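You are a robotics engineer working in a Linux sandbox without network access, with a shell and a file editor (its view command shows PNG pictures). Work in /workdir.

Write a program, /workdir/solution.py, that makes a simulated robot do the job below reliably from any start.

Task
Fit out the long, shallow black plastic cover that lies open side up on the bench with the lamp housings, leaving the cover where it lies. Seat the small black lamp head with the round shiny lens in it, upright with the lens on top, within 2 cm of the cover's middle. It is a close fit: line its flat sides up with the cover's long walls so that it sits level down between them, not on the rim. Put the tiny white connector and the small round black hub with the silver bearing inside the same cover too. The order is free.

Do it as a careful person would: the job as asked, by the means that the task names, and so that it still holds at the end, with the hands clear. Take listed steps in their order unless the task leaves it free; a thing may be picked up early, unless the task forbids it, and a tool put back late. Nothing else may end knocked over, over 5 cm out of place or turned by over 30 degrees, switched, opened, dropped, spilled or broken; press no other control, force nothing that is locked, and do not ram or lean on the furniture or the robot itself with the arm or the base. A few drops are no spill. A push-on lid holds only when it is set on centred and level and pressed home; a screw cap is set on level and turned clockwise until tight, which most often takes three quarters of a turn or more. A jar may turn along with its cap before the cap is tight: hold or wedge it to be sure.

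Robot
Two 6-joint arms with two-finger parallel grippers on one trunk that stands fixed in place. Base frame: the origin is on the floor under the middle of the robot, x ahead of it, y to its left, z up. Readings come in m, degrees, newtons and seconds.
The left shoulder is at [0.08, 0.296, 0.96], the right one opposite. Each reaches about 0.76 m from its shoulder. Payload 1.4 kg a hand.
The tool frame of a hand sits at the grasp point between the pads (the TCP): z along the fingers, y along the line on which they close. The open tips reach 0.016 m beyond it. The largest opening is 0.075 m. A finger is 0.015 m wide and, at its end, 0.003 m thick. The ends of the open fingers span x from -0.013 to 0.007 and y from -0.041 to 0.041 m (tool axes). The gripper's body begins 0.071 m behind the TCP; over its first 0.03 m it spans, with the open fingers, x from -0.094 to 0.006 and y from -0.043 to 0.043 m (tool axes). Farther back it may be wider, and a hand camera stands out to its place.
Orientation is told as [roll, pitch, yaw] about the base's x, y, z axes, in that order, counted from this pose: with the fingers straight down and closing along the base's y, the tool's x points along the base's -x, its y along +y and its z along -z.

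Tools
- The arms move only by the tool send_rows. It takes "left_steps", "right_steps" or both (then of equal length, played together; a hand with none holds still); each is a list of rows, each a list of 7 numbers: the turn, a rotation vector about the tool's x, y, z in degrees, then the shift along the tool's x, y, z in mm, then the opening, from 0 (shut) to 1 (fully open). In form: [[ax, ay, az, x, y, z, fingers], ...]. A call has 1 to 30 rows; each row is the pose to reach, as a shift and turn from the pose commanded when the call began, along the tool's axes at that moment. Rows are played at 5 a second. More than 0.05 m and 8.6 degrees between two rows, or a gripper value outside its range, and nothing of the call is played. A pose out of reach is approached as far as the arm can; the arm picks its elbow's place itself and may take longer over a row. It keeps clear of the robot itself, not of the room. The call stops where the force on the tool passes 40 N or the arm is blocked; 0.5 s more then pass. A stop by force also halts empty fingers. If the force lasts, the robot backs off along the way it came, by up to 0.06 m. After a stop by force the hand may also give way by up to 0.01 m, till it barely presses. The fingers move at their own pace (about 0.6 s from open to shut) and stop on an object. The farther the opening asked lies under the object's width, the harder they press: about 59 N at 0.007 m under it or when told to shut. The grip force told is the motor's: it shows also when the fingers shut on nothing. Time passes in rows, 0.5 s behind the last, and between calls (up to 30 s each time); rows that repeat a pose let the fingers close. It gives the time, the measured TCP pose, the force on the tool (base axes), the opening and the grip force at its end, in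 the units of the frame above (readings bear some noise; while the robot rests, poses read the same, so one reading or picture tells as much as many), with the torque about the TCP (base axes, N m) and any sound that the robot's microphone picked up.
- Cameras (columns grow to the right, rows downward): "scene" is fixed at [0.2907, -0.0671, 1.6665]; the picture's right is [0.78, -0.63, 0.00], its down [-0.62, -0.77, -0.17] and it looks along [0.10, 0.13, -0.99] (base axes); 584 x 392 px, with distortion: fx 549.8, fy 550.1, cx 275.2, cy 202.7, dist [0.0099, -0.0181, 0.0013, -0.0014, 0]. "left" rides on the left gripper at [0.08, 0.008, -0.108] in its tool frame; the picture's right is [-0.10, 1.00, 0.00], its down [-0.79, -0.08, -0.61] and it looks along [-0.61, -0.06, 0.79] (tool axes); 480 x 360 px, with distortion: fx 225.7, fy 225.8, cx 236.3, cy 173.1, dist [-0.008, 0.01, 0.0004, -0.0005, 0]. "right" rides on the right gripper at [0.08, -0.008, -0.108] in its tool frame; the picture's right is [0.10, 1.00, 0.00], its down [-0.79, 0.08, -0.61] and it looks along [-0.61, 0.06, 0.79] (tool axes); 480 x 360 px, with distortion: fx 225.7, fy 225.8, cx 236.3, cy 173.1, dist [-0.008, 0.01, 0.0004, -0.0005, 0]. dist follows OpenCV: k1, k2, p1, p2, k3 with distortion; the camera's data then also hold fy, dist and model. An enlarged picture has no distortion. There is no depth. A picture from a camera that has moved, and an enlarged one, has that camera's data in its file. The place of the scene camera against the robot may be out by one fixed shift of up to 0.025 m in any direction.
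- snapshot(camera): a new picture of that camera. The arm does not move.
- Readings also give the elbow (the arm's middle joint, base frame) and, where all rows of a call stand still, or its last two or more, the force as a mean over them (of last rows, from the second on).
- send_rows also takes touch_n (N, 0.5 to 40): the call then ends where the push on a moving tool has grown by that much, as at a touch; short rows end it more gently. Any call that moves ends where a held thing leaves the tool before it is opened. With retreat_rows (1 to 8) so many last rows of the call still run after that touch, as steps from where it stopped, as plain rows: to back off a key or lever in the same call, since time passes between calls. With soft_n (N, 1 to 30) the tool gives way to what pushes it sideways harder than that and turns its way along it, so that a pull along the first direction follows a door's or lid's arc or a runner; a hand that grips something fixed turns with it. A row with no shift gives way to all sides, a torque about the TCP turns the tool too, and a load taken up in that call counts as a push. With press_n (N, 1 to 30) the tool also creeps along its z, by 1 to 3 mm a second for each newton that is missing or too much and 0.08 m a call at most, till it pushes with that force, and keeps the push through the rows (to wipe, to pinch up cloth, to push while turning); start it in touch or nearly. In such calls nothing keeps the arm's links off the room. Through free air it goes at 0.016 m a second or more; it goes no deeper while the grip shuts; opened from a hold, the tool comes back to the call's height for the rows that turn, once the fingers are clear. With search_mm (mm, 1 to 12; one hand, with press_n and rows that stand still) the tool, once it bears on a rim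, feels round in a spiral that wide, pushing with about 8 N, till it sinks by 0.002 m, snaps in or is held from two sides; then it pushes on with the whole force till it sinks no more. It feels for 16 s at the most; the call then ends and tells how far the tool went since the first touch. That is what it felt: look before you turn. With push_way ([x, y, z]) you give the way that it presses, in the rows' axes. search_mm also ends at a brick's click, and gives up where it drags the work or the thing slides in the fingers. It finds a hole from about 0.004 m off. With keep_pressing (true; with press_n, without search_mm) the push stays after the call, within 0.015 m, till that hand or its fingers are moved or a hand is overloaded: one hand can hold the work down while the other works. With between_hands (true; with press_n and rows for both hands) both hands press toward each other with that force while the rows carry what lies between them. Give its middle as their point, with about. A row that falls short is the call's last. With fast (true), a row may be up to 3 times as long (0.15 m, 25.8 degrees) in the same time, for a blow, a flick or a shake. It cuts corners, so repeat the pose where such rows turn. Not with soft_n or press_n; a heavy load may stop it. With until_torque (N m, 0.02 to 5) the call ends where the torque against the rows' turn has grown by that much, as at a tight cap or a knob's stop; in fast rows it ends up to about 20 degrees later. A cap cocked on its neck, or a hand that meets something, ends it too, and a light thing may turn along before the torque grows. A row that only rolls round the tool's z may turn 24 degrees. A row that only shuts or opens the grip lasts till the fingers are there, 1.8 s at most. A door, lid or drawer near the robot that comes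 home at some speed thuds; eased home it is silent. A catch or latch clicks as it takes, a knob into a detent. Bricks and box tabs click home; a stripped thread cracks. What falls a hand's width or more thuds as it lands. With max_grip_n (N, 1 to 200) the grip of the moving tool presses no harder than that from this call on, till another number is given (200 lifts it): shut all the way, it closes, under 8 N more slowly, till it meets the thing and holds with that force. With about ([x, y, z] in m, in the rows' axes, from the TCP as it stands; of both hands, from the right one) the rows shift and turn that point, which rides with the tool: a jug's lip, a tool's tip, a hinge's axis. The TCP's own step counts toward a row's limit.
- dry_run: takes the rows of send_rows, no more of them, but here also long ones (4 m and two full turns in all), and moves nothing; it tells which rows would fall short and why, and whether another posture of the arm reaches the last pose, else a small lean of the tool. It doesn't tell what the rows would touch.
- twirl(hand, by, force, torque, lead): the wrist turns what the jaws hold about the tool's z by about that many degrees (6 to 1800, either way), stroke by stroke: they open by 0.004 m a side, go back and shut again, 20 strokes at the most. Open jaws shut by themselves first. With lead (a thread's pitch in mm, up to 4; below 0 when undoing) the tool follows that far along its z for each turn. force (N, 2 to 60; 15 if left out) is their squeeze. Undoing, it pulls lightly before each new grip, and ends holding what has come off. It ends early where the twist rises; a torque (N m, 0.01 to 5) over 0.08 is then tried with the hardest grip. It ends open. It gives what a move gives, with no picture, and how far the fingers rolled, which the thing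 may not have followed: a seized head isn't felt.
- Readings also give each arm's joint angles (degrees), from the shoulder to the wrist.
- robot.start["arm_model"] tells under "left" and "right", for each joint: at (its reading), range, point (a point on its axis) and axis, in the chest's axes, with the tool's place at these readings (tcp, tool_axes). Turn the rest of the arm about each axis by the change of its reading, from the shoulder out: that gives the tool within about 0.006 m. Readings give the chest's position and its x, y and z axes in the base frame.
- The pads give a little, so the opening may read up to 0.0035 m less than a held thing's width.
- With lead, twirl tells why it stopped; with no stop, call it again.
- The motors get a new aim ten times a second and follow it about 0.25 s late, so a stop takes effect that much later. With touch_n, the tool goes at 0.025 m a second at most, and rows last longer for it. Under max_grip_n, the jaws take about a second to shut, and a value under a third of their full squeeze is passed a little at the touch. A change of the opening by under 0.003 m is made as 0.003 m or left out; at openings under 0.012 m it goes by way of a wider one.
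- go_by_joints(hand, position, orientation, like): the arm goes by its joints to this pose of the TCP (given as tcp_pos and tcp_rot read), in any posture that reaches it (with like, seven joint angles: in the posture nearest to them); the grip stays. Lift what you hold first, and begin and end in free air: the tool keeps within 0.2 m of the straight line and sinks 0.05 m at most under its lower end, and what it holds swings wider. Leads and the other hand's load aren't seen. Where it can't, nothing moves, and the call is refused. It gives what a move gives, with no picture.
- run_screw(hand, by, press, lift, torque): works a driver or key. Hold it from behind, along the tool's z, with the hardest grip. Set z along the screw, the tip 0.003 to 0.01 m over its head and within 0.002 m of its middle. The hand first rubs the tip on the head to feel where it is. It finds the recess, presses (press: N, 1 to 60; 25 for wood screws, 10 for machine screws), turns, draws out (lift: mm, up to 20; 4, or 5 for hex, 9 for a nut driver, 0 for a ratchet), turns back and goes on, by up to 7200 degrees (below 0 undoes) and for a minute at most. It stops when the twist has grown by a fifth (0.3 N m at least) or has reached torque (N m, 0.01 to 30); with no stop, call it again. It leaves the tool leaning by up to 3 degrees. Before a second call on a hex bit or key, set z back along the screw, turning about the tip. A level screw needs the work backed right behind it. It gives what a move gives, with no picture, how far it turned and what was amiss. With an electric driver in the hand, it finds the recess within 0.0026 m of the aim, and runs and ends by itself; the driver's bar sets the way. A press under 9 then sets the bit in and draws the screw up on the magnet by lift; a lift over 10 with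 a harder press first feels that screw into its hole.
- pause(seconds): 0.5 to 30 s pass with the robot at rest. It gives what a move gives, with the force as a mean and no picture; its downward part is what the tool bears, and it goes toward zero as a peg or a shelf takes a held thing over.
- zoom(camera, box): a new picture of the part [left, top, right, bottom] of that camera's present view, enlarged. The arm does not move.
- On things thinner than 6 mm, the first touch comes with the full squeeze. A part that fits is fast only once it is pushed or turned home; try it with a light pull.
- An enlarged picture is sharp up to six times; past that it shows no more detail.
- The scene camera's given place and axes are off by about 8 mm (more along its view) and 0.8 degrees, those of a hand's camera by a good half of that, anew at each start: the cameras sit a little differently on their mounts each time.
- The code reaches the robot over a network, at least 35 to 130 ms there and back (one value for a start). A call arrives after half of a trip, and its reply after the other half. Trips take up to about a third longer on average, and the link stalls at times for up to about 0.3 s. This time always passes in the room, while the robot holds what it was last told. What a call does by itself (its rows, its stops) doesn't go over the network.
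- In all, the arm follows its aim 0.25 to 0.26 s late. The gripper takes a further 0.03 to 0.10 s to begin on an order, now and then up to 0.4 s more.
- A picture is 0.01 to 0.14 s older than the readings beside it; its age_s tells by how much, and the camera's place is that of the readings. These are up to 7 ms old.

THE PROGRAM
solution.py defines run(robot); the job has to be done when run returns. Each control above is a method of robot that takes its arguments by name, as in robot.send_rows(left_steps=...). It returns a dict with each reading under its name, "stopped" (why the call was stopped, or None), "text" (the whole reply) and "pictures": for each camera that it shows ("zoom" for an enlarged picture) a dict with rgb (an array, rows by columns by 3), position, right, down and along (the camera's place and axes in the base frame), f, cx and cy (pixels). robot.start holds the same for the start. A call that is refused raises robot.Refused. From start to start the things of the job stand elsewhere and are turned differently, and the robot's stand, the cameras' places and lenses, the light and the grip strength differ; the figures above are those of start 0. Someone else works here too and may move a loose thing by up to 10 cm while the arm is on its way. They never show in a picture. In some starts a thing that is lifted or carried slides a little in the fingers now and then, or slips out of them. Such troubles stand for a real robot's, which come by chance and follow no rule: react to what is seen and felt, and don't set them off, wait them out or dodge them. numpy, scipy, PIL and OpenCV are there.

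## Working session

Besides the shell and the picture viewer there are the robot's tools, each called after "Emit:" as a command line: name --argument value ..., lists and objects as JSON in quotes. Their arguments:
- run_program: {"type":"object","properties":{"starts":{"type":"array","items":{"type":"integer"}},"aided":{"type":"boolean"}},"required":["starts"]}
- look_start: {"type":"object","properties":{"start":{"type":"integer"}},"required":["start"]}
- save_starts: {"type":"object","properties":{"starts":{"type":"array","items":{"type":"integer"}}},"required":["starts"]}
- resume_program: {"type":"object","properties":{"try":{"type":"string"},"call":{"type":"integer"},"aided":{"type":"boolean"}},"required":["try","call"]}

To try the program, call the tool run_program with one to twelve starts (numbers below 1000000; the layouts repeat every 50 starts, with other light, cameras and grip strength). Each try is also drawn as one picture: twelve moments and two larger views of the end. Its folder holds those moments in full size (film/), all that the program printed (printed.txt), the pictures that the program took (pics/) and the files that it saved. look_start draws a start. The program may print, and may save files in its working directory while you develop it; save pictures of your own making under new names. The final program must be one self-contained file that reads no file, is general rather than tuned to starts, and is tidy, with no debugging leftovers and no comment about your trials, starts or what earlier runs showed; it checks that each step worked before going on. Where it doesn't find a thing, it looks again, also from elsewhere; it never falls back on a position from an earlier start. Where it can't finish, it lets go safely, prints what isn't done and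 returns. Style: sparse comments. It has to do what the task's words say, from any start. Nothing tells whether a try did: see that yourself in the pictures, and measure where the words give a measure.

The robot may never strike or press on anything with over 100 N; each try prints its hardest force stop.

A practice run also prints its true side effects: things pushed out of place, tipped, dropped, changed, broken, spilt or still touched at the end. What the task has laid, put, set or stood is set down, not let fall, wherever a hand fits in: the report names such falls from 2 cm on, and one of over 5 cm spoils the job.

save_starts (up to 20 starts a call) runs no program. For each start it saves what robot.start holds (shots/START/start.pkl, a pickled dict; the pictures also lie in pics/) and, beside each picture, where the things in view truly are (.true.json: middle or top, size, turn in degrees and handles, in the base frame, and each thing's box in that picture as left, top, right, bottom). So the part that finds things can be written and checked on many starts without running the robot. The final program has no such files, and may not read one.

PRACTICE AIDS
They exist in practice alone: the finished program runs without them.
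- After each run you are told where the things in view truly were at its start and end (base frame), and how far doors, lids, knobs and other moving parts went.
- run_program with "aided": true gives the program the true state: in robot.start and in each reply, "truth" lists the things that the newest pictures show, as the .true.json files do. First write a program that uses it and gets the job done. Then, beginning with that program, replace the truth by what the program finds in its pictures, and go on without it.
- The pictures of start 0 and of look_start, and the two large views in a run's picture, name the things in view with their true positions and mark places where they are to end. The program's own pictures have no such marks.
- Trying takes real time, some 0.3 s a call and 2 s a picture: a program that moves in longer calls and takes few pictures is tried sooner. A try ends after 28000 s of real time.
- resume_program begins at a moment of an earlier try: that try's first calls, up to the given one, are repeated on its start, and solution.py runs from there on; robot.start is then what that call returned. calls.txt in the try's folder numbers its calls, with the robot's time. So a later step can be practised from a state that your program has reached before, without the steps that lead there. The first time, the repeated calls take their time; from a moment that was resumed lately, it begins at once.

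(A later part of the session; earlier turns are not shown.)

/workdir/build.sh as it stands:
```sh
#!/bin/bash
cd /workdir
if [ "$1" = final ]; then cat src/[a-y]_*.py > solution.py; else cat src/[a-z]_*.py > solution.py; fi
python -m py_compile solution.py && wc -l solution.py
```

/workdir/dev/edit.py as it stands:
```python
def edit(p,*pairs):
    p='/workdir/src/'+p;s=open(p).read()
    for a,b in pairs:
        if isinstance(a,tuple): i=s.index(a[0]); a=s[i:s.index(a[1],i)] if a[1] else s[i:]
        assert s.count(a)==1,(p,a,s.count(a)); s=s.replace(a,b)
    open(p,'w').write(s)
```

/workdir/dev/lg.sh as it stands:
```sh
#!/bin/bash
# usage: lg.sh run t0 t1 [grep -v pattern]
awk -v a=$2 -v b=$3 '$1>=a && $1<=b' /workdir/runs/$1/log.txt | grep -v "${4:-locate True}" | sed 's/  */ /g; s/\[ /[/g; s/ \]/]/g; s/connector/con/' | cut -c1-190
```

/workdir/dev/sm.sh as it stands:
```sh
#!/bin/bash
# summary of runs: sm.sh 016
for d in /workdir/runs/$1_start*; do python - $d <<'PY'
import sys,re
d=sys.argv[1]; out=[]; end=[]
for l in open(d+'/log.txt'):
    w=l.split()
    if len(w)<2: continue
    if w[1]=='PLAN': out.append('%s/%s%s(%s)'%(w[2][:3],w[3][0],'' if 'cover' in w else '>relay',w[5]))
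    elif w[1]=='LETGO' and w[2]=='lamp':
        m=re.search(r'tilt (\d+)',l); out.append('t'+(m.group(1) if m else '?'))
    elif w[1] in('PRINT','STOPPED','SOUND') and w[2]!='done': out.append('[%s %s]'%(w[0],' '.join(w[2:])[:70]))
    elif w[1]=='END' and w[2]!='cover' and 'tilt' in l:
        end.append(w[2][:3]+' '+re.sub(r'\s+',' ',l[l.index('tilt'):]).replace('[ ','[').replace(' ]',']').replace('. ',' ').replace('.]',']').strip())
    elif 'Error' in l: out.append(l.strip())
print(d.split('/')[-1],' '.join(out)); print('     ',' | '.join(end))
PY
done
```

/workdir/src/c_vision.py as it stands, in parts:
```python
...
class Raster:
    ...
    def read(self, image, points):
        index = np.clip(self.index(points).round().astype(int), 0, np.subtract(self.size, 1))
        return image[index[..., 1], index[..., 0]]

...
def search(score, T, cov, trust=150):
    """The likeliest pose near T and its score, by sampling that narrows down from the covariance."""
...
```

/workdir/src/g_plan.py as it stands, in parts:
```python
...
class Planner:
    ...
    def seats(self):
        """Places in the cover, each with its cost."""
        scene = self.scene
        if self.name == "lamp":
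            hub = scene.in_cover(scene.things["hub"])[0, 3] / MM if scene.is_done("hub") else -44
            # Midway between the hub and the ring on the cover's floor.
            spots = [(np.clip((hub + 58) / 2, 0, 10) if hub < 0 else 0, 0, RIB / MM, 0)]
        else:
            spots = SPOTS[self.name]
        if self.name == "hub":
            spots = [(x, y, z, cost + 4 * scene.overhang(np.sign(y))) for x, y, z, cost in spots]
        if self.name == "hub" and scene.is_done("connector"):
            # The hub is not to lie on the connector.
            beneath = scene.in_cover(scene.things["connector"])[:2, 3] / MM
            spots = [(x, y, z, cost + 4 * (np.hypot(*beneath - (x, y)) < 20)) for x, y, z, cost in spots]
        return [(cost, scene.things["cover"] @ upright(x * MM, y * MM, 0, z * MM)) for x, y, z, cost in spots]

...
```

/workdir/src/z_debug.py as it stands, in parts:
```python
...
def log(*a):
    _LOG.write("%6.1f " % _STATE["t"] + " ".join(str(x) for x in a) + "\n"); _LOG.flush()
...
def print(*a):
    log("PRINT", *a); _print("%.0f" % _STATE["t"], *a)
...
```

```bash
cd /workdir; grep -h "cover.*true\|PLAN\|LETGO" runs/029_start27/log.txt | awk '/PLAN|LETGO/{print substr($0,1,150); next} {s=$0; sub(/.*true/,"",s); if (s!=p) print $1, s; p=s}' | cut -c1-150; echo; grep -h -A5 "survey" runs/029_start33/log.txt | grep -v "option\|move\|PLAN\|--" | sed 's/  */ /g' | cut -c1-220
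```

```text
26.7  [498. -61.] yaw 23.0 tilt 0 z [ 0. 22.]
  62.1 PLAN connector right cost 1.7 [373.1 -17.   16.5] r[  0.   -5.  -17.3] cover [-48.6  20.1   5.1] height 0.038 via [ 0.4 -0. ]
 126.8 LETGO connector [-50.5  17.5   5.9] r[ -2.   19.6 -97.5] | true [445. -67.] yaw -73.0 tilt 0 z [ 4. 10.] rel [-51.1  15.2   7. ]
 138.0 PLAN hub right cost 2.6 [377.3 181.   31.4] r[ -0.  -30.   56.6] cover [-44.  -9.  13.] height 0.038 via [0.3 0.1]
 196.9 LETGO hub [-45.1  -8.3  12.4] r[1.2 0.7 9.1] | true [463. -90.] yaw 149.0 tilt 18 z [ 2. 40.] rel [-43.5 -13.   21. ]
 206.6 PLAN lamp right cost 1.4 [469.1  74.2  43. ] r[  0.  -25.   29.9] cover [ 8.5 -0.  13. ] height 0.038 via [0.5 0. ]
258.8  [499. -63.] yaw 24.0 tilt 0 z [ 0. 22.]
262.6  [501. -67.] yaw 25.0 tilt 0 z [ 0. 22.]
 265.3 LETGO lamp [16.8 -2.9 14.9] r[-5.5 -0.6 -3. ] | true [510. -69.] yaw -155.0 tilt 6 z [10. 72.] rel [ 7.3 -5.6 41. ]
 274.5 PLAN lamp right cost 1.2 [521.1 -68.   58.9] r[  7.7 -20.2  19.7] cover [ 8.1  0.  13. ] height 0.038 via [ 0.5 -0.1]
318.7  [502. -68.] yaw 25.0 tilt 0 z [ 0. 22.]
 327.1 LETGO lamp [13.7 -5.1 14.6] r[-5.3 -1.3 -1.5] | true [507. -71.] yaw -155.0 tilt 6 z [10. 71.] rel [ 3.3 -4.8 41. ]

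 25.4 survey {'connector': False, 'hub': False, 'lamp': False} rise 0.01505941340574768
 25.4 cover [ 512.4 -107. 0. ] r[ 0. 0. -20.9] [-0. -0. 0.] r[ 0. 0. -0.] | true [511. -99.] yaw -22.0 tilt 0 z [ 0. 22.]
 25.4 lamp [393.6 57.5 0. ] r[ 0. 0. 30.1] [-169.6 111.3 0. ] r[ 0. 0. 51.] | true [394. 67.] yaw 29.0 tilt 0 z [ 0. 56.]
 25.4 hub [467.9 139.7 0. ] r[0. 0. 0.] [-129.5 214.6 0. ] r[ 0. 0. 20.9] | true [467. 149.] yaw 176.0 tilt 0 z [ 0. 22.]
 25.4 connector [315.9 39.9 0. ] r[ 0. 0. 66.7] [-236. 67.1 0. ] r[ 0. 0. 87.6] | true [316. 50.] yaw 66.0 tilt 0 z [0. 6.]
 135.8 survey {'connector': True, 'hub': False, 'lamp': False} rise 0.01505941340574768
 135.8 cover [ 512.4 -106.9 0. ] r[ 0. 0. -20.9] [0. 0. 0.] r[0. 0. 0.] | true [511. -99.] yaw -22.0 tilt 0 z [ 0. 22.]
 135.8 lamp [393.2 57.4 0. ] r[ 0. 0. 29.9] [-170.1 110.9 0. ] r[ 0. 0. 50.9] | true [394. 67.] yaw 29.0 tilt 0 z [ 0. 56.]
 135.8 hub [467.9 139.7 0. ] r[0. 0. 0.] [-129.6 214.5 0. ] r[ 0. 0. 20.9] | true [467. 149.] yaw 176.0 tilt 0 z [ 0. 22.]
 135.8 connector [ 460.3 -105.9 3.8] r[-1.3 0.5 70.9] [-49. -17.7 3.8] r[-1.3 0.5 91.8] | true [459. -98.] yaw 70.0 tilt 0 z [ 4. 10.] rel [-48.6 -18.6 7. ]
 202.3 survey {'connector': True, 'hub': False, 'lamp': False} rise 0.01505941340574768
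 202.3 cover [ 512.4 -106.9 0. ] r[ 0. 0. -20.9] [0. 0. 0.] r[0. 0. 0.] | true [511. -99.] yaw -22.0 tilt 0 z [ 0. 22.]
 202.3 lamp [393.6 57.5 0. ] r[ 0. 0. 30.1] [-169.6 111.2 0. ] r[ 0. 0. 51.] | true [394. 67.] yaw 29.0 tilt 0 z [ 0. 56.]
 202.3 hub [480.7 -86.7 10.1] r[-20.9 -6.8 -20.7] [-36.8 7.5 10.1] r[-20.9 -6.8 0.2] | true [478. -73.] yaw 179.0 tilt 18 z [ 2. 39.] rel [-40.3 11.7 21. ]
 202.3 connector [ 460.2 -106.5 4.3] r[-2.8 0.5 71. ] [-48.9 -18.3 4.3] r[-2.8 0.5 91.9] | true [459. -98.] yaw 70.0 tilt 0 z [ 4. 10.] rel [-48.6 -18.6 7. ]
 261.3 survey {'connector': True, 'hub': True, 'lamp': False} rise 0.01505941340574768
 261.3 cover [ 512.4 -106.9 0. ] r[ 0. 0. -20.9] [-0. -0. 0.] r[ 0. 0. -0.] | true [511. -99.] yaw -22.0 tilt 0 z [ 0. 22.]
 261.3 lamp [393.2 57.3 0. ] r[ 0. 0. 29.8] [-170. 110.8 0. ] r[ 0. 0. 50.7] | true [394. 67.] yaw 29.0 tilt 0 z [ 0. 56.]
 261.3 hub [479.8 -77.9 11.2] r[ -7.6 -5.5 -20.8] [-40.8 15.4 11.2] r[-7.6 -5.5 0.1] | true [475. -70.] yaw 162.0 tilt 17 z [ 4. 37.] rel [-44.2 13.4 20. ]
 261.3 connector [ 460. -107.3 4. ] r[-4.7 1.1 70. ] [-48.8 -19.1 4. ] r[-4.7 1.1 90.9] | true [459. -98.] yaw 70.0 tilt 0 z [ 4. 10.] rel [-48.6 -18.6 7. ]
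 326.3 survey {'connector': True, 'hub': True, 'lamp': False} rise 0.01505941340574768
 326.3 cover [ 512.5 -106.9 0. ] r[ 0. 0. -21.] [ 0. -0. 0.] r[0. 0. 0.] | true [511. -99.] yaw -22.0 tilt 0 z [ 0. 22.]
 326.3 lamp [ 529.1 -115.2 15. ] r[ 0.4 -4.8 -21.9] [18.4 -1.8 15. ] r[ 0.4 -4.8 -0.9] | true [ 525. -107.] yaw -23.0 tilt 5 z [13. 74.] rel [16. -2.2 43. ]
 326.3 hub [481.2 -79.6 11.5] r[-10. -9.1 -20.5] [-39. 14.3 11.5] r[-10. -9.1 0.5] | true [476. -70.] yaw 162.0 tilt 17 z [ 4. 37.] rel [-43.3 13.8 20. ]
 326.3 connector [ 460. -107.4 3.7] r[-5.2 1.8 69.4] [-48.9 -19.3 3.7] r[-5.2 1.8 90.4] | true [459. -98.] yaw 70.0 tilt 0 z [ 4. 10.] rel [-48.6 -18.6 7. ]
 377.9 survey {'connector': True, 'hub': True, 'lamp': True} rise 0.01505941340574768
 377.9 cover [ 511.7 -108.4 0. ] r[ 0. 0. -21.7] [0. 0. 0.] r[ 0. 0. -0.] | true [ 510. -101.] yaw -23.0 tilt 0 z [ 0. 22.]
 377.9 lamp [ 519.8 -114.7 12.8] r[ 6.4 -0.4 -21.6] [ 9.8 -2.9 12.8] r[ 6.4 -0.4 0.1] | true [ 516. -110.] yaw -23.0 tilt 7 z [ 9. 72.] rel [ 9. -5.9 41. ]
 377.9 hub [480.6 -83.7 12. ] r[-16.6 -10.8 -20.2] [-38.1 11.5 12. ] r[-16.6 -10.8 1.5] | true [475. -71.] yaw 161.0 tilt 17 z [ 4. 37.] rel [-43.9 13.9 20. ]
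 377.9 connector [ 459.4 -108.2 3.7] r[-5.4 2.5 69.4] [-48.7 -19.1 3.7] r[-5.4 2.5 91.1] | true [458. -99.] yaw 69.0 tilt 0 z [ 4. 10.] rel [-48.6 -18.5 7. ]
 377.9 PRINT done
```

```bash
cd /workdir; dev/lg.sh 029_start27 243 266 "locate\|grip\|lamp 0" | cut -c1-200; echo; dev/lg.sh 029_start33 298 318 "locate\|lamp 0" | cut -c1-200
```

```text
 244.7 move #202 r [514.8 -55.8 59.4] r[-3.8 -25.1 24.2] miss [-1.7 -0.3 3.5] [-0.3 0.2 0.] open 56.0 F [-2.4, -2.0, 2.0]
 244.7 fit #83 cover 0.58 [512.6 -57.9 1.2] r[-0.2 -0.2 23.1] moved [2. -0.6 1.2] | true [498. -61.] yaw 23.0 tilt 0 z [0. 22.]
 244.7 fit #84 cover 0.61 [512.3 -57.2 1.] r[-0.1 -0.1 24.2] moved [1.7 0.1 1.] | true [498. -61.] yaw 23.0 tilt 0 z [0. 22.]
 246.6 trim [5.1 -5. -6.3]
 246.6 fit #87 cover 0.66 [510.7 -58.7 0.9] r[-0.2 -0.1 23.2] moved [0.1 -1.4 0.9] | true [498. -61.] yaw 23.0 tilt 0 z [0. 22.]
 248.6 move #208 r [516.1 -61.5 53.9] r[-5.5 -25.4 24.2] miss [3.4 1.1 7.2] [0.1 -0.4 -0.1] open 55.7 F [2.9, 2.5, 5.4]
 248.6 fit #90 cover 0.64 [511.6 -58.2 1.] r[-0.1 -0.2 23.4] moved [1. -0.9 1.] | true [498. -61.] yaw 23.0 tilt 0 z [0. 22.]
 250.8 move #211 r [516.4 -61.3 51.3] r[-5.8 -25.8 24.4] miss [3.1 2.9 10.3] [0.1 -0.4 0.1] open 55.7 F [3.2, 3.5, 6.3]
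 250.8 fit #93 cover 0.63 [511.3 -58.3 1.3] r[-0.1 -0.2 23.5] moved [0.7 -1.1 1.3] | true [498. -61.] yaw 23.0 tilt 0 z [0. 22.]
 250.8 sink short 5.9
 252.9 move #214 r [514.3 -55.7 74.4] r[-4.4 -24.9 25.2] miss [-2.5 -3.1 -5.6] [-0.6 0.7 -0.4] open 55.7 F [-0.1, 0.4, -3.3]
 252.9 fit #96 cover 0.55 [510.3 -59.3 1.] r[-0.2 -0. 23.] moved [-0.3 -2. 1.] | true [498. -61.] yaw 23.0 tilt 0 z [0. 22.]
 252.9 fit #97 cover 0.56 [510.1 -59.2 1.1] r[-0.1 -0.2 23.3] moved [-0.5 -1.9 1.1] | true [498. -61.] yaw 23.0 tilt 0 z [0. 22.]
 254.6 move #217 r [513.7 -55.9 74.4] r[-4.4 -24.9 24.9] miss [-0.7 2.5 1.7] [0.3 -0. 0.4] open 55.7 F [1.1, -0.5, -2.6]
 254.6 fit #100 cover 0.55 [511.4 -59.1 1.] r[-0.2 -0.1 22.2] moved [0.8 -1.8 1.] | true [498. -61.] yaw 23.0 tilt 0 z [0. 22.]
 254.6 fit #101 cover 0.58 [511.7 -59.3 1.3] r[-0.1 0. 21.4] moved [1.1 -2. 1.3] | true [498. -61.] yaw 23.0 tilt 0 z [0. 22.]
 257.0 move #220 r [514.4 -55.9 59.4] r[-4.1 -25.2 25.1] miss [-0.4 0.3 0.2] [0. 0.2 0.] open 55.7 F [-0.6, 0.5, 0.8]
 257.0 fit #104 cover 0.64 [510.7 -59.3 0.9] r[-0.2 -0.1 22.9] moved [0.2 -2. 0.9] | true [498. -61.] yaw 23.0 tilt 0 z [0. 22.]
 258.8 trim [2.8 -7.3 -5.3]
 258.8 fit #107 cover 0.47 [511.6 -59.7 0.2] r[-0.2 0.1 23.1] moved [1. -2.4 0.2] | true [499. -63.] yaw 24.0 tilt 0 z [0. 22.]
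 258.8 fit #108 cover 0.60 [512.7 -59.8 1.1] r[-0.1 -0.2 24.8] moved [2.1 -2.5 1.1] | true [499. -63.] yaw 24.0 tilt 0 z [0. 22.]
 260.8 move #226 r [518.5 -62.6 53.9] r[-5.5 -24.8 25.1] miss [-1.9 3.3 1.5] [0.5 0.4 0.1] open 55.7 F [-7.9, -3.3, 0.9]
 260.8 fit #111 cover 0.49 [512.3 -59.6 -0.3] r[-0.2 0. 23.1] moved [1.7 -2.3 -0.3] | true [499. -63.] yaw 24.0 tilt 0 z [0. 22.]
 260.8 fit #112 cover 0.64 [513.5 -60.3 0.6] r[-0. -0.1 23.6] moved [2.9 -3.1 0.6] | true [499. -63.] yaw 24.0 tilt 0 z [0. 22.]
 260.8 sink short 0.5
 262.6 trim [3.5 -5.6 -0.5]
 262.6 fit #115 cover 0.23 [509.6 -55.6 1.1] r[0.1 -0.2 22.6] moved [-1. 1.7 1.1] | true [501. -67.] yaw 25.0 tilt 0 z [0. 22.]
 262.6 fit #116 cover 0.59 [510.1 -66.2 0.3] r[-0.1 0. 25.5] moved [-0.5 -8.9 0.3] | true [501. -67.] yaw 25.0 tilt 0 z [0. 22.]
 265.3 jaws 0.0677 0.0678 0.0
 265.3 LETGO lamp [16.8 -2.9 14.9] r[-5.5 -0.6 -3.] | true [510. -69.] yaw -155.0 tilt 6 z [10. 72.] rel [7.3 -5.6 41.]

 299.6 move #253 r [523.6 -106.8 75.2] r[-4.9 -34.9 -16.9] miss [1.3 0.5 1.] [0.6 -0.1 -0.1] open 55.6 F [-3.0, -3.1, 0.7]
 299.6 fit #98 cover 0.59 [511.9 -106.4 -1.2] r[0.1 0.3 -20.9] moved [-0.5 0.5 -1.2] | true [511. -99.] yaw -22.0 tilt 0 z [0. 22.]
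 299.6 fit #99 cover 0.62 [512.1 -107.2 -1.8] r[0. 0.3 -22.3] moved [-0.4 -0.3 -1.8] | true [511. -99.] yaw -22.0 tilt 0 z [0. 22.]
 299.6 grip [23.9 -0. 36.1] in cover [14.6 0.6 33.6] r[-3.4 -0. 0.9]
 301.6 move #256 r [520.4 -106.6 75.2] r[-4.9 -34.9 -18.1] miss [-1.2 1.4 -3.5] [0. 0.4 0.2] open 55.6 F [0.6, 0.8, 0.5]
 301.6 fit #102 cover 0.59 [513.9 -106.9 -1.1] r[0.1 0. -20.8] moved [1.5 -0. -1.1] | true [511. -99.] yaw -22.0 tilt 0 z [0. 22.]
 301.6 fit #103 cover 0.61 [516.6 -108. -1.2] r[0. 0.2 -21.] moved [4.2 -1.1 -1.2] | true [511. -99.] yaw -22.0 tilt 0 z [0. 22.]
 301.6 grip [23.9 -0. 36.1] in cover [5. 0.3 27.9] r[-4.2 0.5 0.1]
 303.5 move #259 r [521.6 -107. 75.2] r[-4.9 -34.9 -18.1] miss [0.5 -0.9 -1.8] [-0.2 0.2 0.1] open 55.6 F [-1.4, -0.1, -3.2]
 303.5 fit #106 cover 0.61 [513.2 -106.6 -0.7] r[0.1 0.1 -20.5] moved [0.8 0.3 -0.7] | true [511. -99.] yaw -22.0 tilt 0 z [0. 22.]
 303.5 fit #107 cover 0.62 [513.7 -106.7 -0.8] r[0.1 0.1 -20.3] moved [1.3 0.2 -0.8] | true [511. -99.] yaw -22.0 tilt 0 z [0. 22.]
 303.5 grip [23.9 -0. 36.1] in cover [7.5 1.3 29.4] r[-4.2 0.2 0.1]
 305.9 move #262 r [521.3 -106.7 60.2] r[-5.1 -34.7 -17.6] miss [0.7 0.8 0.2] [-0.1 -0.1 0.1] open 55.6 F [-1.5, 1.5, 2.8]
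 305.9 fit #110 cover 0.67 [514.3 -107.2 -1.4] r[0.1 0. -20.6] moved [1.9 -0.3 -1.4] | true [511. -99.] yaw -22.0 tilt 0 z [0. 22.]
 305.9 grip [23.9 -0. 36.1] in cover [8.6 1. 18.9] r[-4.2 0.1 0.3]
 307.8 trim [-2.8 -7.4 -5.9]
 307.8 fit #113 cover 0.66 [513.8 -107.2 -1.] r[0.1 0.1 -21.1] moved [1.4 -0.3 -1.] | true [511. -99.] yaw -22.0 tilt 0 z [0. 22.]
 307.8 grip [23.9 -0. 36.1] in cover [11. -3.3 19.1] r[-5.2 -0.5 0.3]
 309.9 move #268 r [519.1 -112.6 54.6] r[-6.4 -35.3 -17.1] miss [5.6 2.4 7.8] [0.2 -1.2 -0.2] open 55.6 F [3.7, 3.3, 0.2]
 309.9 fit #116 cover 0.69 [513.7 -107.6 -0.1] r[0. -0.1 -20.7] moved [1.3 -0.7 -0.1] | true [511. -99.] yaw -22.0 tilt 0 z [0. 22.]
 309.9 grip [23.9 -0. 36.1] in cover [13.7 -1.8 17.8] r[-4.6 -1.5 -0.3]
 312.2 move #271 r [518. -113. 52.1] r[-5.7 -36.3 -17.8] miss [5.3 4.5 8.] [0.7 -1.5 0.1] open 55.6 F [5.6, 3.5, 0.9]
 312.2 fit #119 cover 0.70 [515.3 -107.3 -0.8] r[0.1 0. -20.9] moved [2.9 -0.5 -0.8] | true [511. -99.] yaw -22.0 tilt 0 z [0. 22.]
 312.2 grip [23.9 -0. 36.1] in cover [12.9 -2.3 17.3] r[-3.5 -2.5 -0.2]
 312.2 sink short 4.3
 314.1 trim [-5.7 -2.8 -4.3]
 314.1 fit #122 cover 0.70 [515. -107.4 -0.7] r[0.2 -0. -21.] moved [2.5 -0.5 -0.7] | true [511. -99.] yaw -22.0 tilt 0 z [0. 22.]
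 314.1 grip [23.9 -0. 36.1] in cover [12.8 -2.1 17.3] r[-3.3 -2.6 -0.4]
 316.8 jaws 0.0676 0.0676 0.0
 316.8 LETGO lamp [12.8 -2.1 17.3] r[-3.3 -2.6 -0.4] | true [525. -107.] yaw -23.0 tilt 5 z [13. 74.] rel [16. -2.2 43.]
```

```bash
cd /workdir; cat > dev/xdrift.py <<'EOF'
import sys,re,glob,numpy as np
rows=[]
for pat in sys.argv[1:]:
 for d in sorted(glob.glob('/workdir/runs/%s_start*'%pat)):
  L=open(d+'/log.txt').read().split('\n'); plan=None; mv=None; cy=None
  for l in L:
    if ' PLAN ' in l: plan=l
    if ' move #' in l: mv=l
    m=re.search(r' cover .*\| true .*?yaw (\S+)',l)
    if m and ('fit' in l or 'find' in l) and re.search(r'(fit #\S+|find) cover',l): cy=float(m.group(1))
    if 'LETGO' in l and 'rel' in l and ' cover [' in plan:
        name=l.split()[2]
        sp=np.array(re.search(r' cover \[(.*?)\]',plan).group(1).split(),float)
        est=np.array(re.search(r'\[(.*?)\]',l).group(1).split(),float)
        r=np.array(re.search(r'rel \[(.*)\]',l).group(1).split(),float)
        a=np.array(re.search(r'r\[(.*?)\]',mv).group(1).split(),float)
        xy=np.array(re.search(r'\[(.*?)\]',mv).group(1).split(),float)
        az=np.degrees(np.arctan2(xy[1]-(300 if ' l [' in mv else -300),xy[0]-60))
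        rows.append((name,d[14:],np.cos(np.radians(a[2]-cy)),np.cos(np.radians(az-cy)),-a[1],r[0]-sp[0],est[0]-sp[0],r[0]-est[0],int(re.search(r'tilt (\d+)',l).group(1)),r[0]))
for name in ('lamp','hub'):
  R=np.array([r[2:] for r in rows if r[0]==name]); print(name,len(R))
  for lo,hi in ((-1.1,-.6),(-.6,.6),(.6,1.1)):
    s=R[(R[:,0]>lo)&(R[:,0]<=hi)]
    if len(s): print(' heading cos',lo,hi,len(s),'true-plan %.1f±%.1f est-plan %.1f±%.1f true-est %.1f±%.1f'%(s[:,3].mean(),s[:,3].std(),s[:,4].mean(),s[:,4].std(),s[:,5].mean(),s[:,5].std()),'tilt %.1f'%s[:,6].mean())
  if name=='lamp':
    for lo,hi in ((-9,4),(4,6),(6,8),(8,10),(10,12),(12,30)):
        s=R[(R[:,7]>lo)&(R[:,7]<=hi)]
        if len(s): print(' x',lo,hi,len(s),'tilt %.1f'%s[:,6].mean(),np.sort(s[:,6]).astype(int))
EOF
python dev/xdrift.py 018 019 020 021 028 029
```

```text
lamp 68
 heading cos -1.1 -0.6 29 true-plan -1.0±1.6 est-plan -0.7±1.1 true-est -0.3±1.1 tilt 4.8
 heading cos -0.6 0.6 1 true-plan -1.5±0.0 est-plan -0.2±0.0 true-est -1.3±0.0 tilt 13.0
 heading cos 0.6 1.1 38 true-plan 1.2±2.2 est-plan 1.1±1.9 true-est 0.1±2.8 tilt 5.9
 x -9 4 7 tilt 5.6 [4 4 4 6 6 7 8]
 x 4 6 8 tilt 4.0 [2 3 3 3 3 4 6 8]
 x 6 8 17 tilt 5.4 [ 2  3  4  4  4  4  5  5  5  5  6  6  6  6  7  7 13]
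 x 8 10 20 tilt 5.0 [ 2  2  3  3  3  4  4  4  4  4  4  4  5  5  7  7  7  7  9 11]
 x 10 12 12 tilt 7.0 [ 1  3  3  4  5  7  7  8  8  8 10 20]
 x 12 30 4 tilt 8.0 [ 5  6 10 11]
hub 49
 heading cos -1.1 -0.6 8 true-plan -1.1±1.5 est-plan -0.7±1.0 true-est -0.4±0.8 tilt 15.8
 heading cos -0.6 0.6 35 true-plan 0.5±1.5 est-plan 0.0±0.7 true-est 0.5±1.4 tilt 17.6
 heading cos 0.6 1.1 6 true-plan 0.3±2.0 est-plan 0.1±1.6 true-est 0.1±1.6 tilt 16.8
```

```bash
cd /workdir; python - <<'EOF'
import sys; sys.path.append('dev')
from edit import edit
edit('g_plan.py',("(hub + 58) / 2","(hub + 56) / 2"),("# Midway between the hub and the ring on the cover's floor.","# Between the hub and the ring on the cover's floor."))
EOF
./build.sh
```

```text
1710 solution.py
```

Emit:
run_program --starts '[100,101,102,103,104,106,112,113,115,116,120,125]' --aided true

```text
start 100: the program ran to its end; ended at 276 s after 230 calls; force stops 0; side effects: none; picture: runs/030_start100/film.png
truly, at the start (base frame, m): lamp head middle [0.399, 0.064, 0.778], turned -99.0 degrees; black yoke cover middle [0.616, 0.008, 0.761], turned 133.0 degrees; dropped connector middle [0.316, 0.04, 0.753], turned 118.0 degrees; red-dot spindle hub middle [0.489, 0.156, 0.761], turned 139.0 degrees; insulating tape middle [0.382, 0.184, 0.759], turned 45.0 degrees; red-dot hub bearing middle [0.489, 0.156, 0.775], slid to 0.0 (shut 0.0, open 0.007)
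truly, at the end (base frame, m): lamp head middle [0.608, 0.007, 0.791], turned -138.0 degrees; black yoke cover middle [0.615, 0.007, 0.761], turned 132.0 degrees; dropped connector middle [0.64, -0.039, 0.757], turned 49.0 degrees; red-dot spindle hub middle [0.654, -0.016, 0.77], turned 161.0 degrees; black lamp housing middle [0.63, 0.564, 0.845], turned 55.0 degrees; insulating tape middle [0.382, 0.184, 0.759], turned 45.0 degrees
truly, parts that move: red-dot hub bearing slides from 0 (shut) to 7 (open) mm: 0 at the start, 0 to 0 on the way, 0 at the end
275 done

start 101: the program ran to its end; ended at 279 s after 260 calls; force stops 0; side effects: none; picture: runs/030_start101/film.png
truly, at the start (base frame, m): lamp head middle [0.377, -0.009, 0.778], turned -47.0 degrees; black yoke cover middle [0.567, -0.079, 0.761], turned 22.0 degrees; dropped connector middle [0.451, -0.153, 0.753], turned -54.0 degrees; red-dot spindle hub middle [0.506, 0.194, 0.761], turned -50.0 degrees; insulating tape middle [0.347, 0.148, 0.759], turned 45.0 degrees; red-dot hub bearing middle [0.506, 0.194, 0.775], slid to 0.0 (shut 0.0, open 0.007); black lamp housing middle [0.678, 0.131, 0.845], turned 31.0 degrees
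truly, at the end (base frame, m): lamp head middle [0.572, -0.072, 0.791], turned -68.0 degrees; black yoke cover middle [0.567, -0.079, 0.761], turned 22.0 degrees; dropped connector middle [0.515, -0.082, 0.757], turned -50.0 degrees; red-dot spindle hub middle [0.532, -0.109, 0.77], turned -61.0 degrees
truly, parts that move: red-dot hub bearing slides from 0 (shut) to 7 (open) mm: 0 at the start, 0 to 0 on the way, 0 at the end
277 done

start 102: the program ran to its end; ended at 297 s after 257 calls; force stops 0; side effects: none; picture: runs/030_start102/film.png
truly, at the start (base frame, m): lamp head middle [0.484, 0.062, 0.778], turned -147.0 degrees; black yoke cover middle [0.522, -0.102, 0.761], turned 82.0 degrees; dropped connector middle [0.326, 0.04, 0.753], turned 156.0 degrees; red-dot spindle hub middle [0.506, 0.175, 0.761], turned 112.0 degrees; insulating tape middle [0.347, 0.148, 0.759], turned 45.0 degrees; red-dot hub bearing middle [0.506, 0.175, 0.775], slid to 0.0 (shut 0.0, open 0.007); black lamp housing middle [0.678, 0.131, 0.845], turned 31.0 degrees
truly, at the end (base frame, m): lamp head middle [0.516, -0.097, 0.791], turned -97.0 degrees; black yoke cover middle [0.521, -0.102, 0.761], turned 83.0 degrees; dropped connector middle [0.502, -0.147, 0.757], turned 172.0 degrees; red-dot spindle hub middle [0.529, -0.147, 0.77], turned 69.0 degrees; black lamp housing middle [0.595, 0.529, 0.845], turned 55.0 degrees; insulating tape middle [0.347, 0.148, 0.759], turned 45.0 degrees
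truly, parts that move: red-dot hub bearing slides from 0 (shut) to 7 (open) mm: 0 at the start, 0 to 0 on the way, 0 at the end
105 the connector is not in the hand
296 done

start 103: the program ran to its end; ended at 246 s after 217 calls; force stops 0; side effects: none; picture: runs/030_start103/film.png
truly, at the start (base frame, m): lamp head middle [0.354, 0.021, 0.778], turned -138.0 degrees; black yoke cover middle [0.518, -0.105, 0.761], turned -105.0 degrees; dropped connector middle [0.366, -0.102, 0.752], turned 163.0 degrees; red-dot spindle hub middle [0.468, 0.168, 0.761], turned 171.0 degrees; insulating tape middle [0.347, 0.148, 0.759], turned 45.0 degrees; red-dot hub bearing middle [0.468, 0.168, 0.775], slid to 0.0 (shut 0.0, open 0.007); black lamp housing middle [0.678, 0.131, 0.845], turned 31.0 degrees
truly, at the end (base frame, m): lamp head middle [0.511, -0.108, 0.791], turned -105.0 degrees; black yoke cover middle [0.517, -0.105, 0.761], turned -105.0 degrees; dropped connector middle [0.514, -0.053, 0.757], turned 163.0 degrees; red-dot spindle hub middle [0.542, -0.066, 0.77], turned -161.0 degrees; black lamp housing middle [0.595, 0.529, 0.845], turned 55.0 degrees
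truly, parts that move: red-dot hub bearing slides from 0 (shut) to 7 (open) mm: 0 at the start, 0 to 0 on the way, 0 at the end
245 done

start 104: the program ran to its end; ended at 375 s after 327 calls; force stops 0; side effects: none; picture: runs/030_start104/film.png
truly, at the start (base frame, m): lamp head middle [0.455, 0.007, 0.778], turned -143.0 degrees; black yoke cover middle [0.511, -0.134, 0.761], turned -145.0 degrees; dropped connector middle [0.425, -0.047, 0.753], turned 145.0 degrees; red-dot spindle hub middle [0.553, 0.22, 0.761], turned 45.0 degrees; insulating tape middle [0.347, 0.148, 0.759], turned 45.0 degrees; red-dot hub bearing middle [0.553, 0.22, 0.775], slid to 0.0 (shut 0.0, open 0.007); black lamp housing middle [0.678, 0.131, 0.845], turned 31.0 degrees
truly, at the end (base frame, m): lamp head middle [0.506, -0.13, 0.791], turned -144.0 degrees; black yoke cover middle [0.511, -0.133, 0.761], turned -145.0 degrees; dropped connector middle [0.54, -0.093, 0.757], turned 37.0 degrees; red-dot spindle hub middle [0.557, -0.119, 0.77], turned 44.0 degrees
truly, parts that move: red-dot hub bearing slides from 0 (shut) to 7 (open) mm: 0 at the start, 0 to 0 on the way, 0 at the end
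255 the lamp is not in the hand
374 done

start 106: the program ran to its end; ended at 248 s after 223 calls; force stops 0; side effects: none; picture: runs/030_start106/film.png
truly, at the start (base frame, m): lamp head middle [0.376, 0.021, 0.778], turned -39.0 degrees; black yoke cover middle [0.471, -0.038, 0.761], turned -133.0 degrees; dropped connector middle [0.411, 0.07, 0.753], turned -179.0 degrees; red-dot spindle hub middle [0.61, 0.105, 0.761], turned 8.0 degrees; insulating tape middle [0.382, 0.184, 0.759], turned 45.0 degrees; red-dot hub bearing middle [0.61, 0.105, 0.775], slid to 0.0 (shut 0.0, open 0.007)
truly, at the end (base frame, m): lamp head middle [0.463, -0.038, 0.791], turned -43.0 degrees; black yoke cover middle [0.47, -0.038, 0.761], turned -133.0 degrees; dropped connector middle [0.491, 0.006, 0.757], turned 127.0 degrees; red-dot spindle hub middle [0.509, -0.015, 0.77], turned -64.0 degrees; insulating tape middle [0.382, 0.184, 0.759], turned 45.0 degrees
truly, parts that move: red-dot hub bearing slides from 0 (shut) to 7 (open) mm: 0 at the start, 0 to 0 on the way, 0 at the end
247 done

start 112: the program ran to its end; ended at 266 s after 218 calls; force stops 0; side effects: none; picture: runs/030_start112/film.png
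truly, at the start (base frame, m): lamp head middle [0.505, 0.209, 0.778], turned 52.0 degrees; black yoke cover middle [0.454, -0.074, 0.761], turned -55.0 degrees; dropped connector middle [0.361, 0.126, 0.753], turned 81.0 degrees; red-dot spindle hub middle [0.525, 0.09, 0.761], turned 103.0 degrees; insulating tape middle [0.347, 0.219, 0.759], turned 45.0 degrees; red-dot hub bearing middle [0.525, 0.09, 0.775], slid to 0.0 (shut 0.0, open 0.007); black lamp housing middle [0.595, 0.6, 0.845], turned 55.0 degrees
truly, at the end (base frame, m): lamp head middle [0.46, -0.075, 0.791], turned -57.0 degrees; black yoke cover middle [0.454, -0.074, 0.761], turned -55.0 degrees; dropped connector middle [0.413, -0.043, 0.757], turned -150.0 degrees; red-dot spindle hub middle [0.441, -0.03, 0.77], turned 132.0 degrees; insulating tape middle [0.347, 0.219, 0.759], turned 45.0 degrees
truly, parts that move: red-dot hub bearing slides from 0 (shut) to 7 (open) mm: 0 at the start, 0 to 0 on the way, 0 at the end
264 done

start 113: the program ran to its end; ended at 321 s after 287 calls; force stops 0; side effects: none; picture: runs/030_start113/film.png
truly, at the start (base frame, m): lamp head middle [0.367, -0.011, 0.778], turned -103.0 degrees; black yoke cover middle [0.62, -0.115, 0.761], turned -128.0 degrees; dropped connector middle [0.552, 0.023, 0.753], turned -132.0 degrees; red-dot spindle hub middle [0.569, 0.218, 0.761], turned -113.0 degrees; insulating tape middle [0.417, 0.148, 0.759], turned 45.0 degrees; red-dot hub bearing middle [0.569, 0.218, 0.775], slid to 0.0 (shut 0.0, open 0.007)
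truly, at the end (base frame, m): lamp head middle [0.614, -0.121, 0.791], turned -127.0 degrees; black yoke cover middle [0.623, -0.118, 0.761], turned -127.0 degrees; dropped connector middle [0.622, -0.145, 0.757], turned 166.0 degrees; red-dot spindle hub middle [0.639, -0.073, 0.77], turned 154.0 degrees; black lamp housing middle [0.665, 0.529, 0.845], turned 55.0 degrees; insulating tape middle [0.417, 0.148, 0.759], turned 45.0 degrees
truly, parts that move: red-dot hub bearing slides from 0 (shut) to 7 (open) mm: 0 at the start, 0 to 0 on the way, 0 at the end
320 done

start 115: the program ran to its end; ended at 388 s after 338 calls; force stops 0; side effects: none; picture: runs/030_start115/film.png
truly, at the start (base frame, m): lamp head middle [0.537, 0.065, 0.778], turned 117.0 degrees; black yoke cover middle [0.52, -0.091, 0.761], turned 50.0 degrees; dropped connector middle [0.476, -0.039, 0.753], turned 169.0 degrees; red-dot spindle hub middle [0.671, 0.009, 0.761], turned -41.0 degrees; insulating tape middle [0.417, 0.148, 0.759], turned 45.0 degrees; red-dot hub bearing middle [0.671, 0.009, 0.775], slid to 0.0 (shut 0.0, open 0.007)
truly, at the end (base frame, m): lamp head middle [0.521, -0.079, 0.791], turned 141.0 degrees; black yoke cover middle [0.519, -0.089, 0.761], turned 51.0 degrees; dropped connector middle [0.476, -0.118, 0.757], turned 145.0 degrees; red-dot spindle hub middle [0.503, -0.13, 0.771], turned -101.0 degrees
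truly, parts that move: red-dot hub bearing slides from 0 (shut) to 7 (open) mm: 0 at the start, 0 to 0 on the way, 0 at the end
387 done

start 116: the program ran to its end; ended at 251 s after 224 calls; force stops 0; side effects: none; picture: runs/030_start116/film.png
truly, at the start (base frame, m): lamp head middle [0.464, 0.103, 0.778], turned 118.0 degrees; black yoke cover middle [0.588, -0.045, 0.761], turned -105.0 degrees; dropped connector middle [0.393, -0.058, 0.752], turned 12.0 degrees; red-dot spindle hub middle [0.561, 0.147, 0.761], turned -59.0 degrees; insulating tape middle [0.382, 0.184, 0.759], turned 45.0 degrees; black lamp housing middle [0.63, 0.564, 0.845], turned 55.0 degrees
truly, at the end (base frame, m): lamp head middle [0.58, -0.052, 0.791], turned 164.0 degrees; black yoke cover middle [0.587, -0.045, 0.761], turned -105.0 degrees; dropped connector middle [0.587, 0.004, 0.757], turned -14.0 degrees; red-dot spindle hub middle [0.611, -0.008, 0.77], turned -57.0 degrees; black lamp housing middle [0.63, 0.564, 0.845], turned 55.0 degrees; insulating tape middle [0.382, 0.184, 0.759], turned 45.0 degrees
truly, parts that move: red-dot hub bearing slides from 0 (shut) to 7 (open) mm: 0 at the start, 0 to 0 on the way, 0 at the end
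250 done

start 120: the program ran to its end; ended at 253 s after 232 calls; force stops 0; side effects: none; picture: runs/030_start120/film.png
truly, at the start (base frame, m): lamp head middle [0.385, 0.048, 0.778], turned 53.0 degrees; black yoke cover middle [0.6, -0.077, 0.761], turned 45.0 degrees; dropped connector middle [0.515, -0.008, 0.753], turned -102.0 degrees; red-dot spindle hub middle [0.466, 0.093, 0.761], turned -150.0 degrees; insulating tape middle [0.347, 0.148, 0.759], turned 45.0 degrees; red-dot hub bearing middle [0.466, 0.093, 0.775], slid to 0.0 (shut 0.0, open 0.007); black lamp housing middle [0.678, 0.131, 0.845], turned 31.0 degrees
truly, at the end (base frame, m): lamp head middle [0.603, -0.066, 0.791], turned 45.0 degrees; black yoke cover middle [0.6, -0.077, 0.761], turned 45.0 degrees; dropped connector middle [0.554, -0.101, 0.757], turned 140.0 degrees; red-dot spindle hub middle [0.579, -0.118, 0.77], turned 122.0 degrees; black lamp housing middle [0.595, 0.529, 0.845], turned 55.0 degrees
truly, parts that move: red-dot hub bearing slides from 0 (shut) to 7 (open) mm: 0 at the start, 0 to 0 on the way, 0 at the end
253 done

start 125: the program ran to its end; ended at 257 s after 232 calls; force stops 0; side effects: none; picture: runs/030_start125/film.png
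truly, at the start (base frame, m): lamp head middle [0.367, 0.02, 0.778], turned -55.0 degrees; black yoke cover middle [0.563, -0.081, 0.761], turned -147.0 degrees; dropped connector middle [0.404, -0.022, 0.753], turned 93.0 degrees; red-dot spindle hub middle [0.461, 0.16, 0.761], turned 25.0 degrees; insulating tape middle [0.347, 0.148, 0.759], turned 45.0 degrees; red-dot hub bearing middle [0.461, 0.16, 0.775], slid to 0.0 (shut 0.0, open 0.007); black lamp housing middle [0.678, 0.131, 0.845], turned 31.0 degrees
truly, at the end (base frame, m): lamp head middle [0.554, -0.079, 0.791], turned -57.0 degrees; black yoke cover middle [0.563, -0.08, 0.761], turned -147.0 degrees; dropped connector middle [0.537, -0.082, 0.757], turned 113.0 degrees; red-dot spindle hub middle [0.59, -0.046, 0.771], turned 53.0 degrees; black lamp housing middle [0.595, 0.529, 0.845], turned 55.0 degrees; insulating tape middle [0.347, 0.148, 0.759], turned 45.0 degrees
truly, parts that move: red-dot hub bearing slides from 0 (shut) to 7 (open) mm: 0 at the start, 0 to 0 on the way, 0 at the end
256 done
```

```bash
cd /workdir; dev/sm.sh 030
```

```text
030_start100 con/r(5.9) hub/l(5.4) lam/l(2.2) t3
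      con tilt 0 z [4 10] rel [-50.9 12.2 7] | hub tilt 17 z [2 39] rel [-43.2 -13.6 20] | lam tilt 3 z [11 70] rel [4.7 5.2 41]
030_start101 con/r(2.7) hub/l(2.8) lam/r(1.7) t4
      con tilt 0 z [4 10] rel [-49.3 16.7 7] | hub tilt 18 z [3 38] rel [-43.7 -14.7 20] | lam tilt 4 z [11 71] rel [7.3 4.6 41]
030_start102 con/r(1.3) [105.2 stopped in row 6 (right hand): the held thing left the tool; the comma] [105.2 the connector is not in the hand] con/r(1.0) hub/r(3.7) lam/r(0.8) t6
      con tilt 0 z [4 10] rel [-47 13.4 7] | hub tilt 18 z [2 38] rel [-43.7 -13.4 20] | lam tilt 6 z [10 71] rel [4.4 5.6 41]
030_start103 con/r(1.4) hub/l(1.4) lam/r(0.9) t5
      con tilt 0 z [4 10] rel [-49.5 -16.4 7] | hub tilt 18 z [2 39] rel [-44.1 14.1 20] | lam tilt 5 z [10 71] rel [4.5 -5 41]
030_start104 con/r(6.4) hub/l(6.6) lam/r(1.9) [254.6 stopped in row 4 (right hand): the held thing left the tool; the comma] [254.6 the lamp is not in the hand] lam/r(2.8) t5 lam/r(1.0) t4
      con tilt 0 z [4 10] rel [-46.7 -16.1 7] | hub tilt 17 z [3 38] rel [-45.7 14.9 20] | lam tilt 4 z [11 71] rel [2.4 -5.3 41]
030_start106 con/l(2.0) hub/l(2.4) lam/r(1.5) t4
      con tilt 0 z [4 10] rel [-46.5 -14.6 7] | hub tilt 18 z [2 39] rel [-43.4 12.8 20] | lam tilt 4 z [11 71] rel [4.8 -5.1 41]
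030_start112 con/l(2.0) hub/l(2.3) lam/l(1.7) t4
      con tilt 0 z [4 10] rel [-48.9 -15.8 7] | hub tilt 18 z [3 38] rel [-43.5 14.6 20] | lam tilt 4 z [11 71] rel [4.3 4.3 41]
030_start113 con/r(6.6) hub/l>relay(0.3) hub/r(1.7) lam/r(2.4) t3
      con tilt 0 z [4 10] rel [22.2 15.5 7] | hub tilt 18 z [3 38] rel [-45.6 -14.3 20] | lam tilt 3 z [11 70] rel [7.8 -5.4 41]
030_start115 con/r(1.5) lam/r(1.2) t5 hub/l>relay(3.2) hub/r(7.6) lam/r(1.2) t2
      con tilt 0 z [4 10] rel [-49.6 15.2 7] | hub tilt 18 z [2 39] rel [-41.9 -13.4 21] | lam tilt 2 z [12 70] rel [9 4.7 41]
030_start116 con/l(4.1) hub/l(5.3) lam/r(2.8) t4
      con tilt 0 z [4 10] rel [-47.3 -12.7 7] | hub tilt 17 z [1 39] rel [-42 13.6 20] | lam tilt 4 z [11 71] rel [8.6 -4.9 41]
030_start120 con/r(4.1) hub/r(5.6) lam/r(2.4) t6
      con tilt 0 z [4 10] rel [-49.5 15.6 7] | hub tilt 18 z [3 38] rel [-43.8 -14.1 20] | lam tilt 6 z [10 71] rel [9.9 5.7 41]
030_start125 con/l(6.3) hub/l(1.8) lam/r(1.0) t6
      con tilt 0 z [4 10] rel [22.9 -12.5 7] | hub tilt 18 z [2 39] rel [-41.2 -13.8 21] | lam tilt 6 z [10 71] rel [7 -5.7 41]
```

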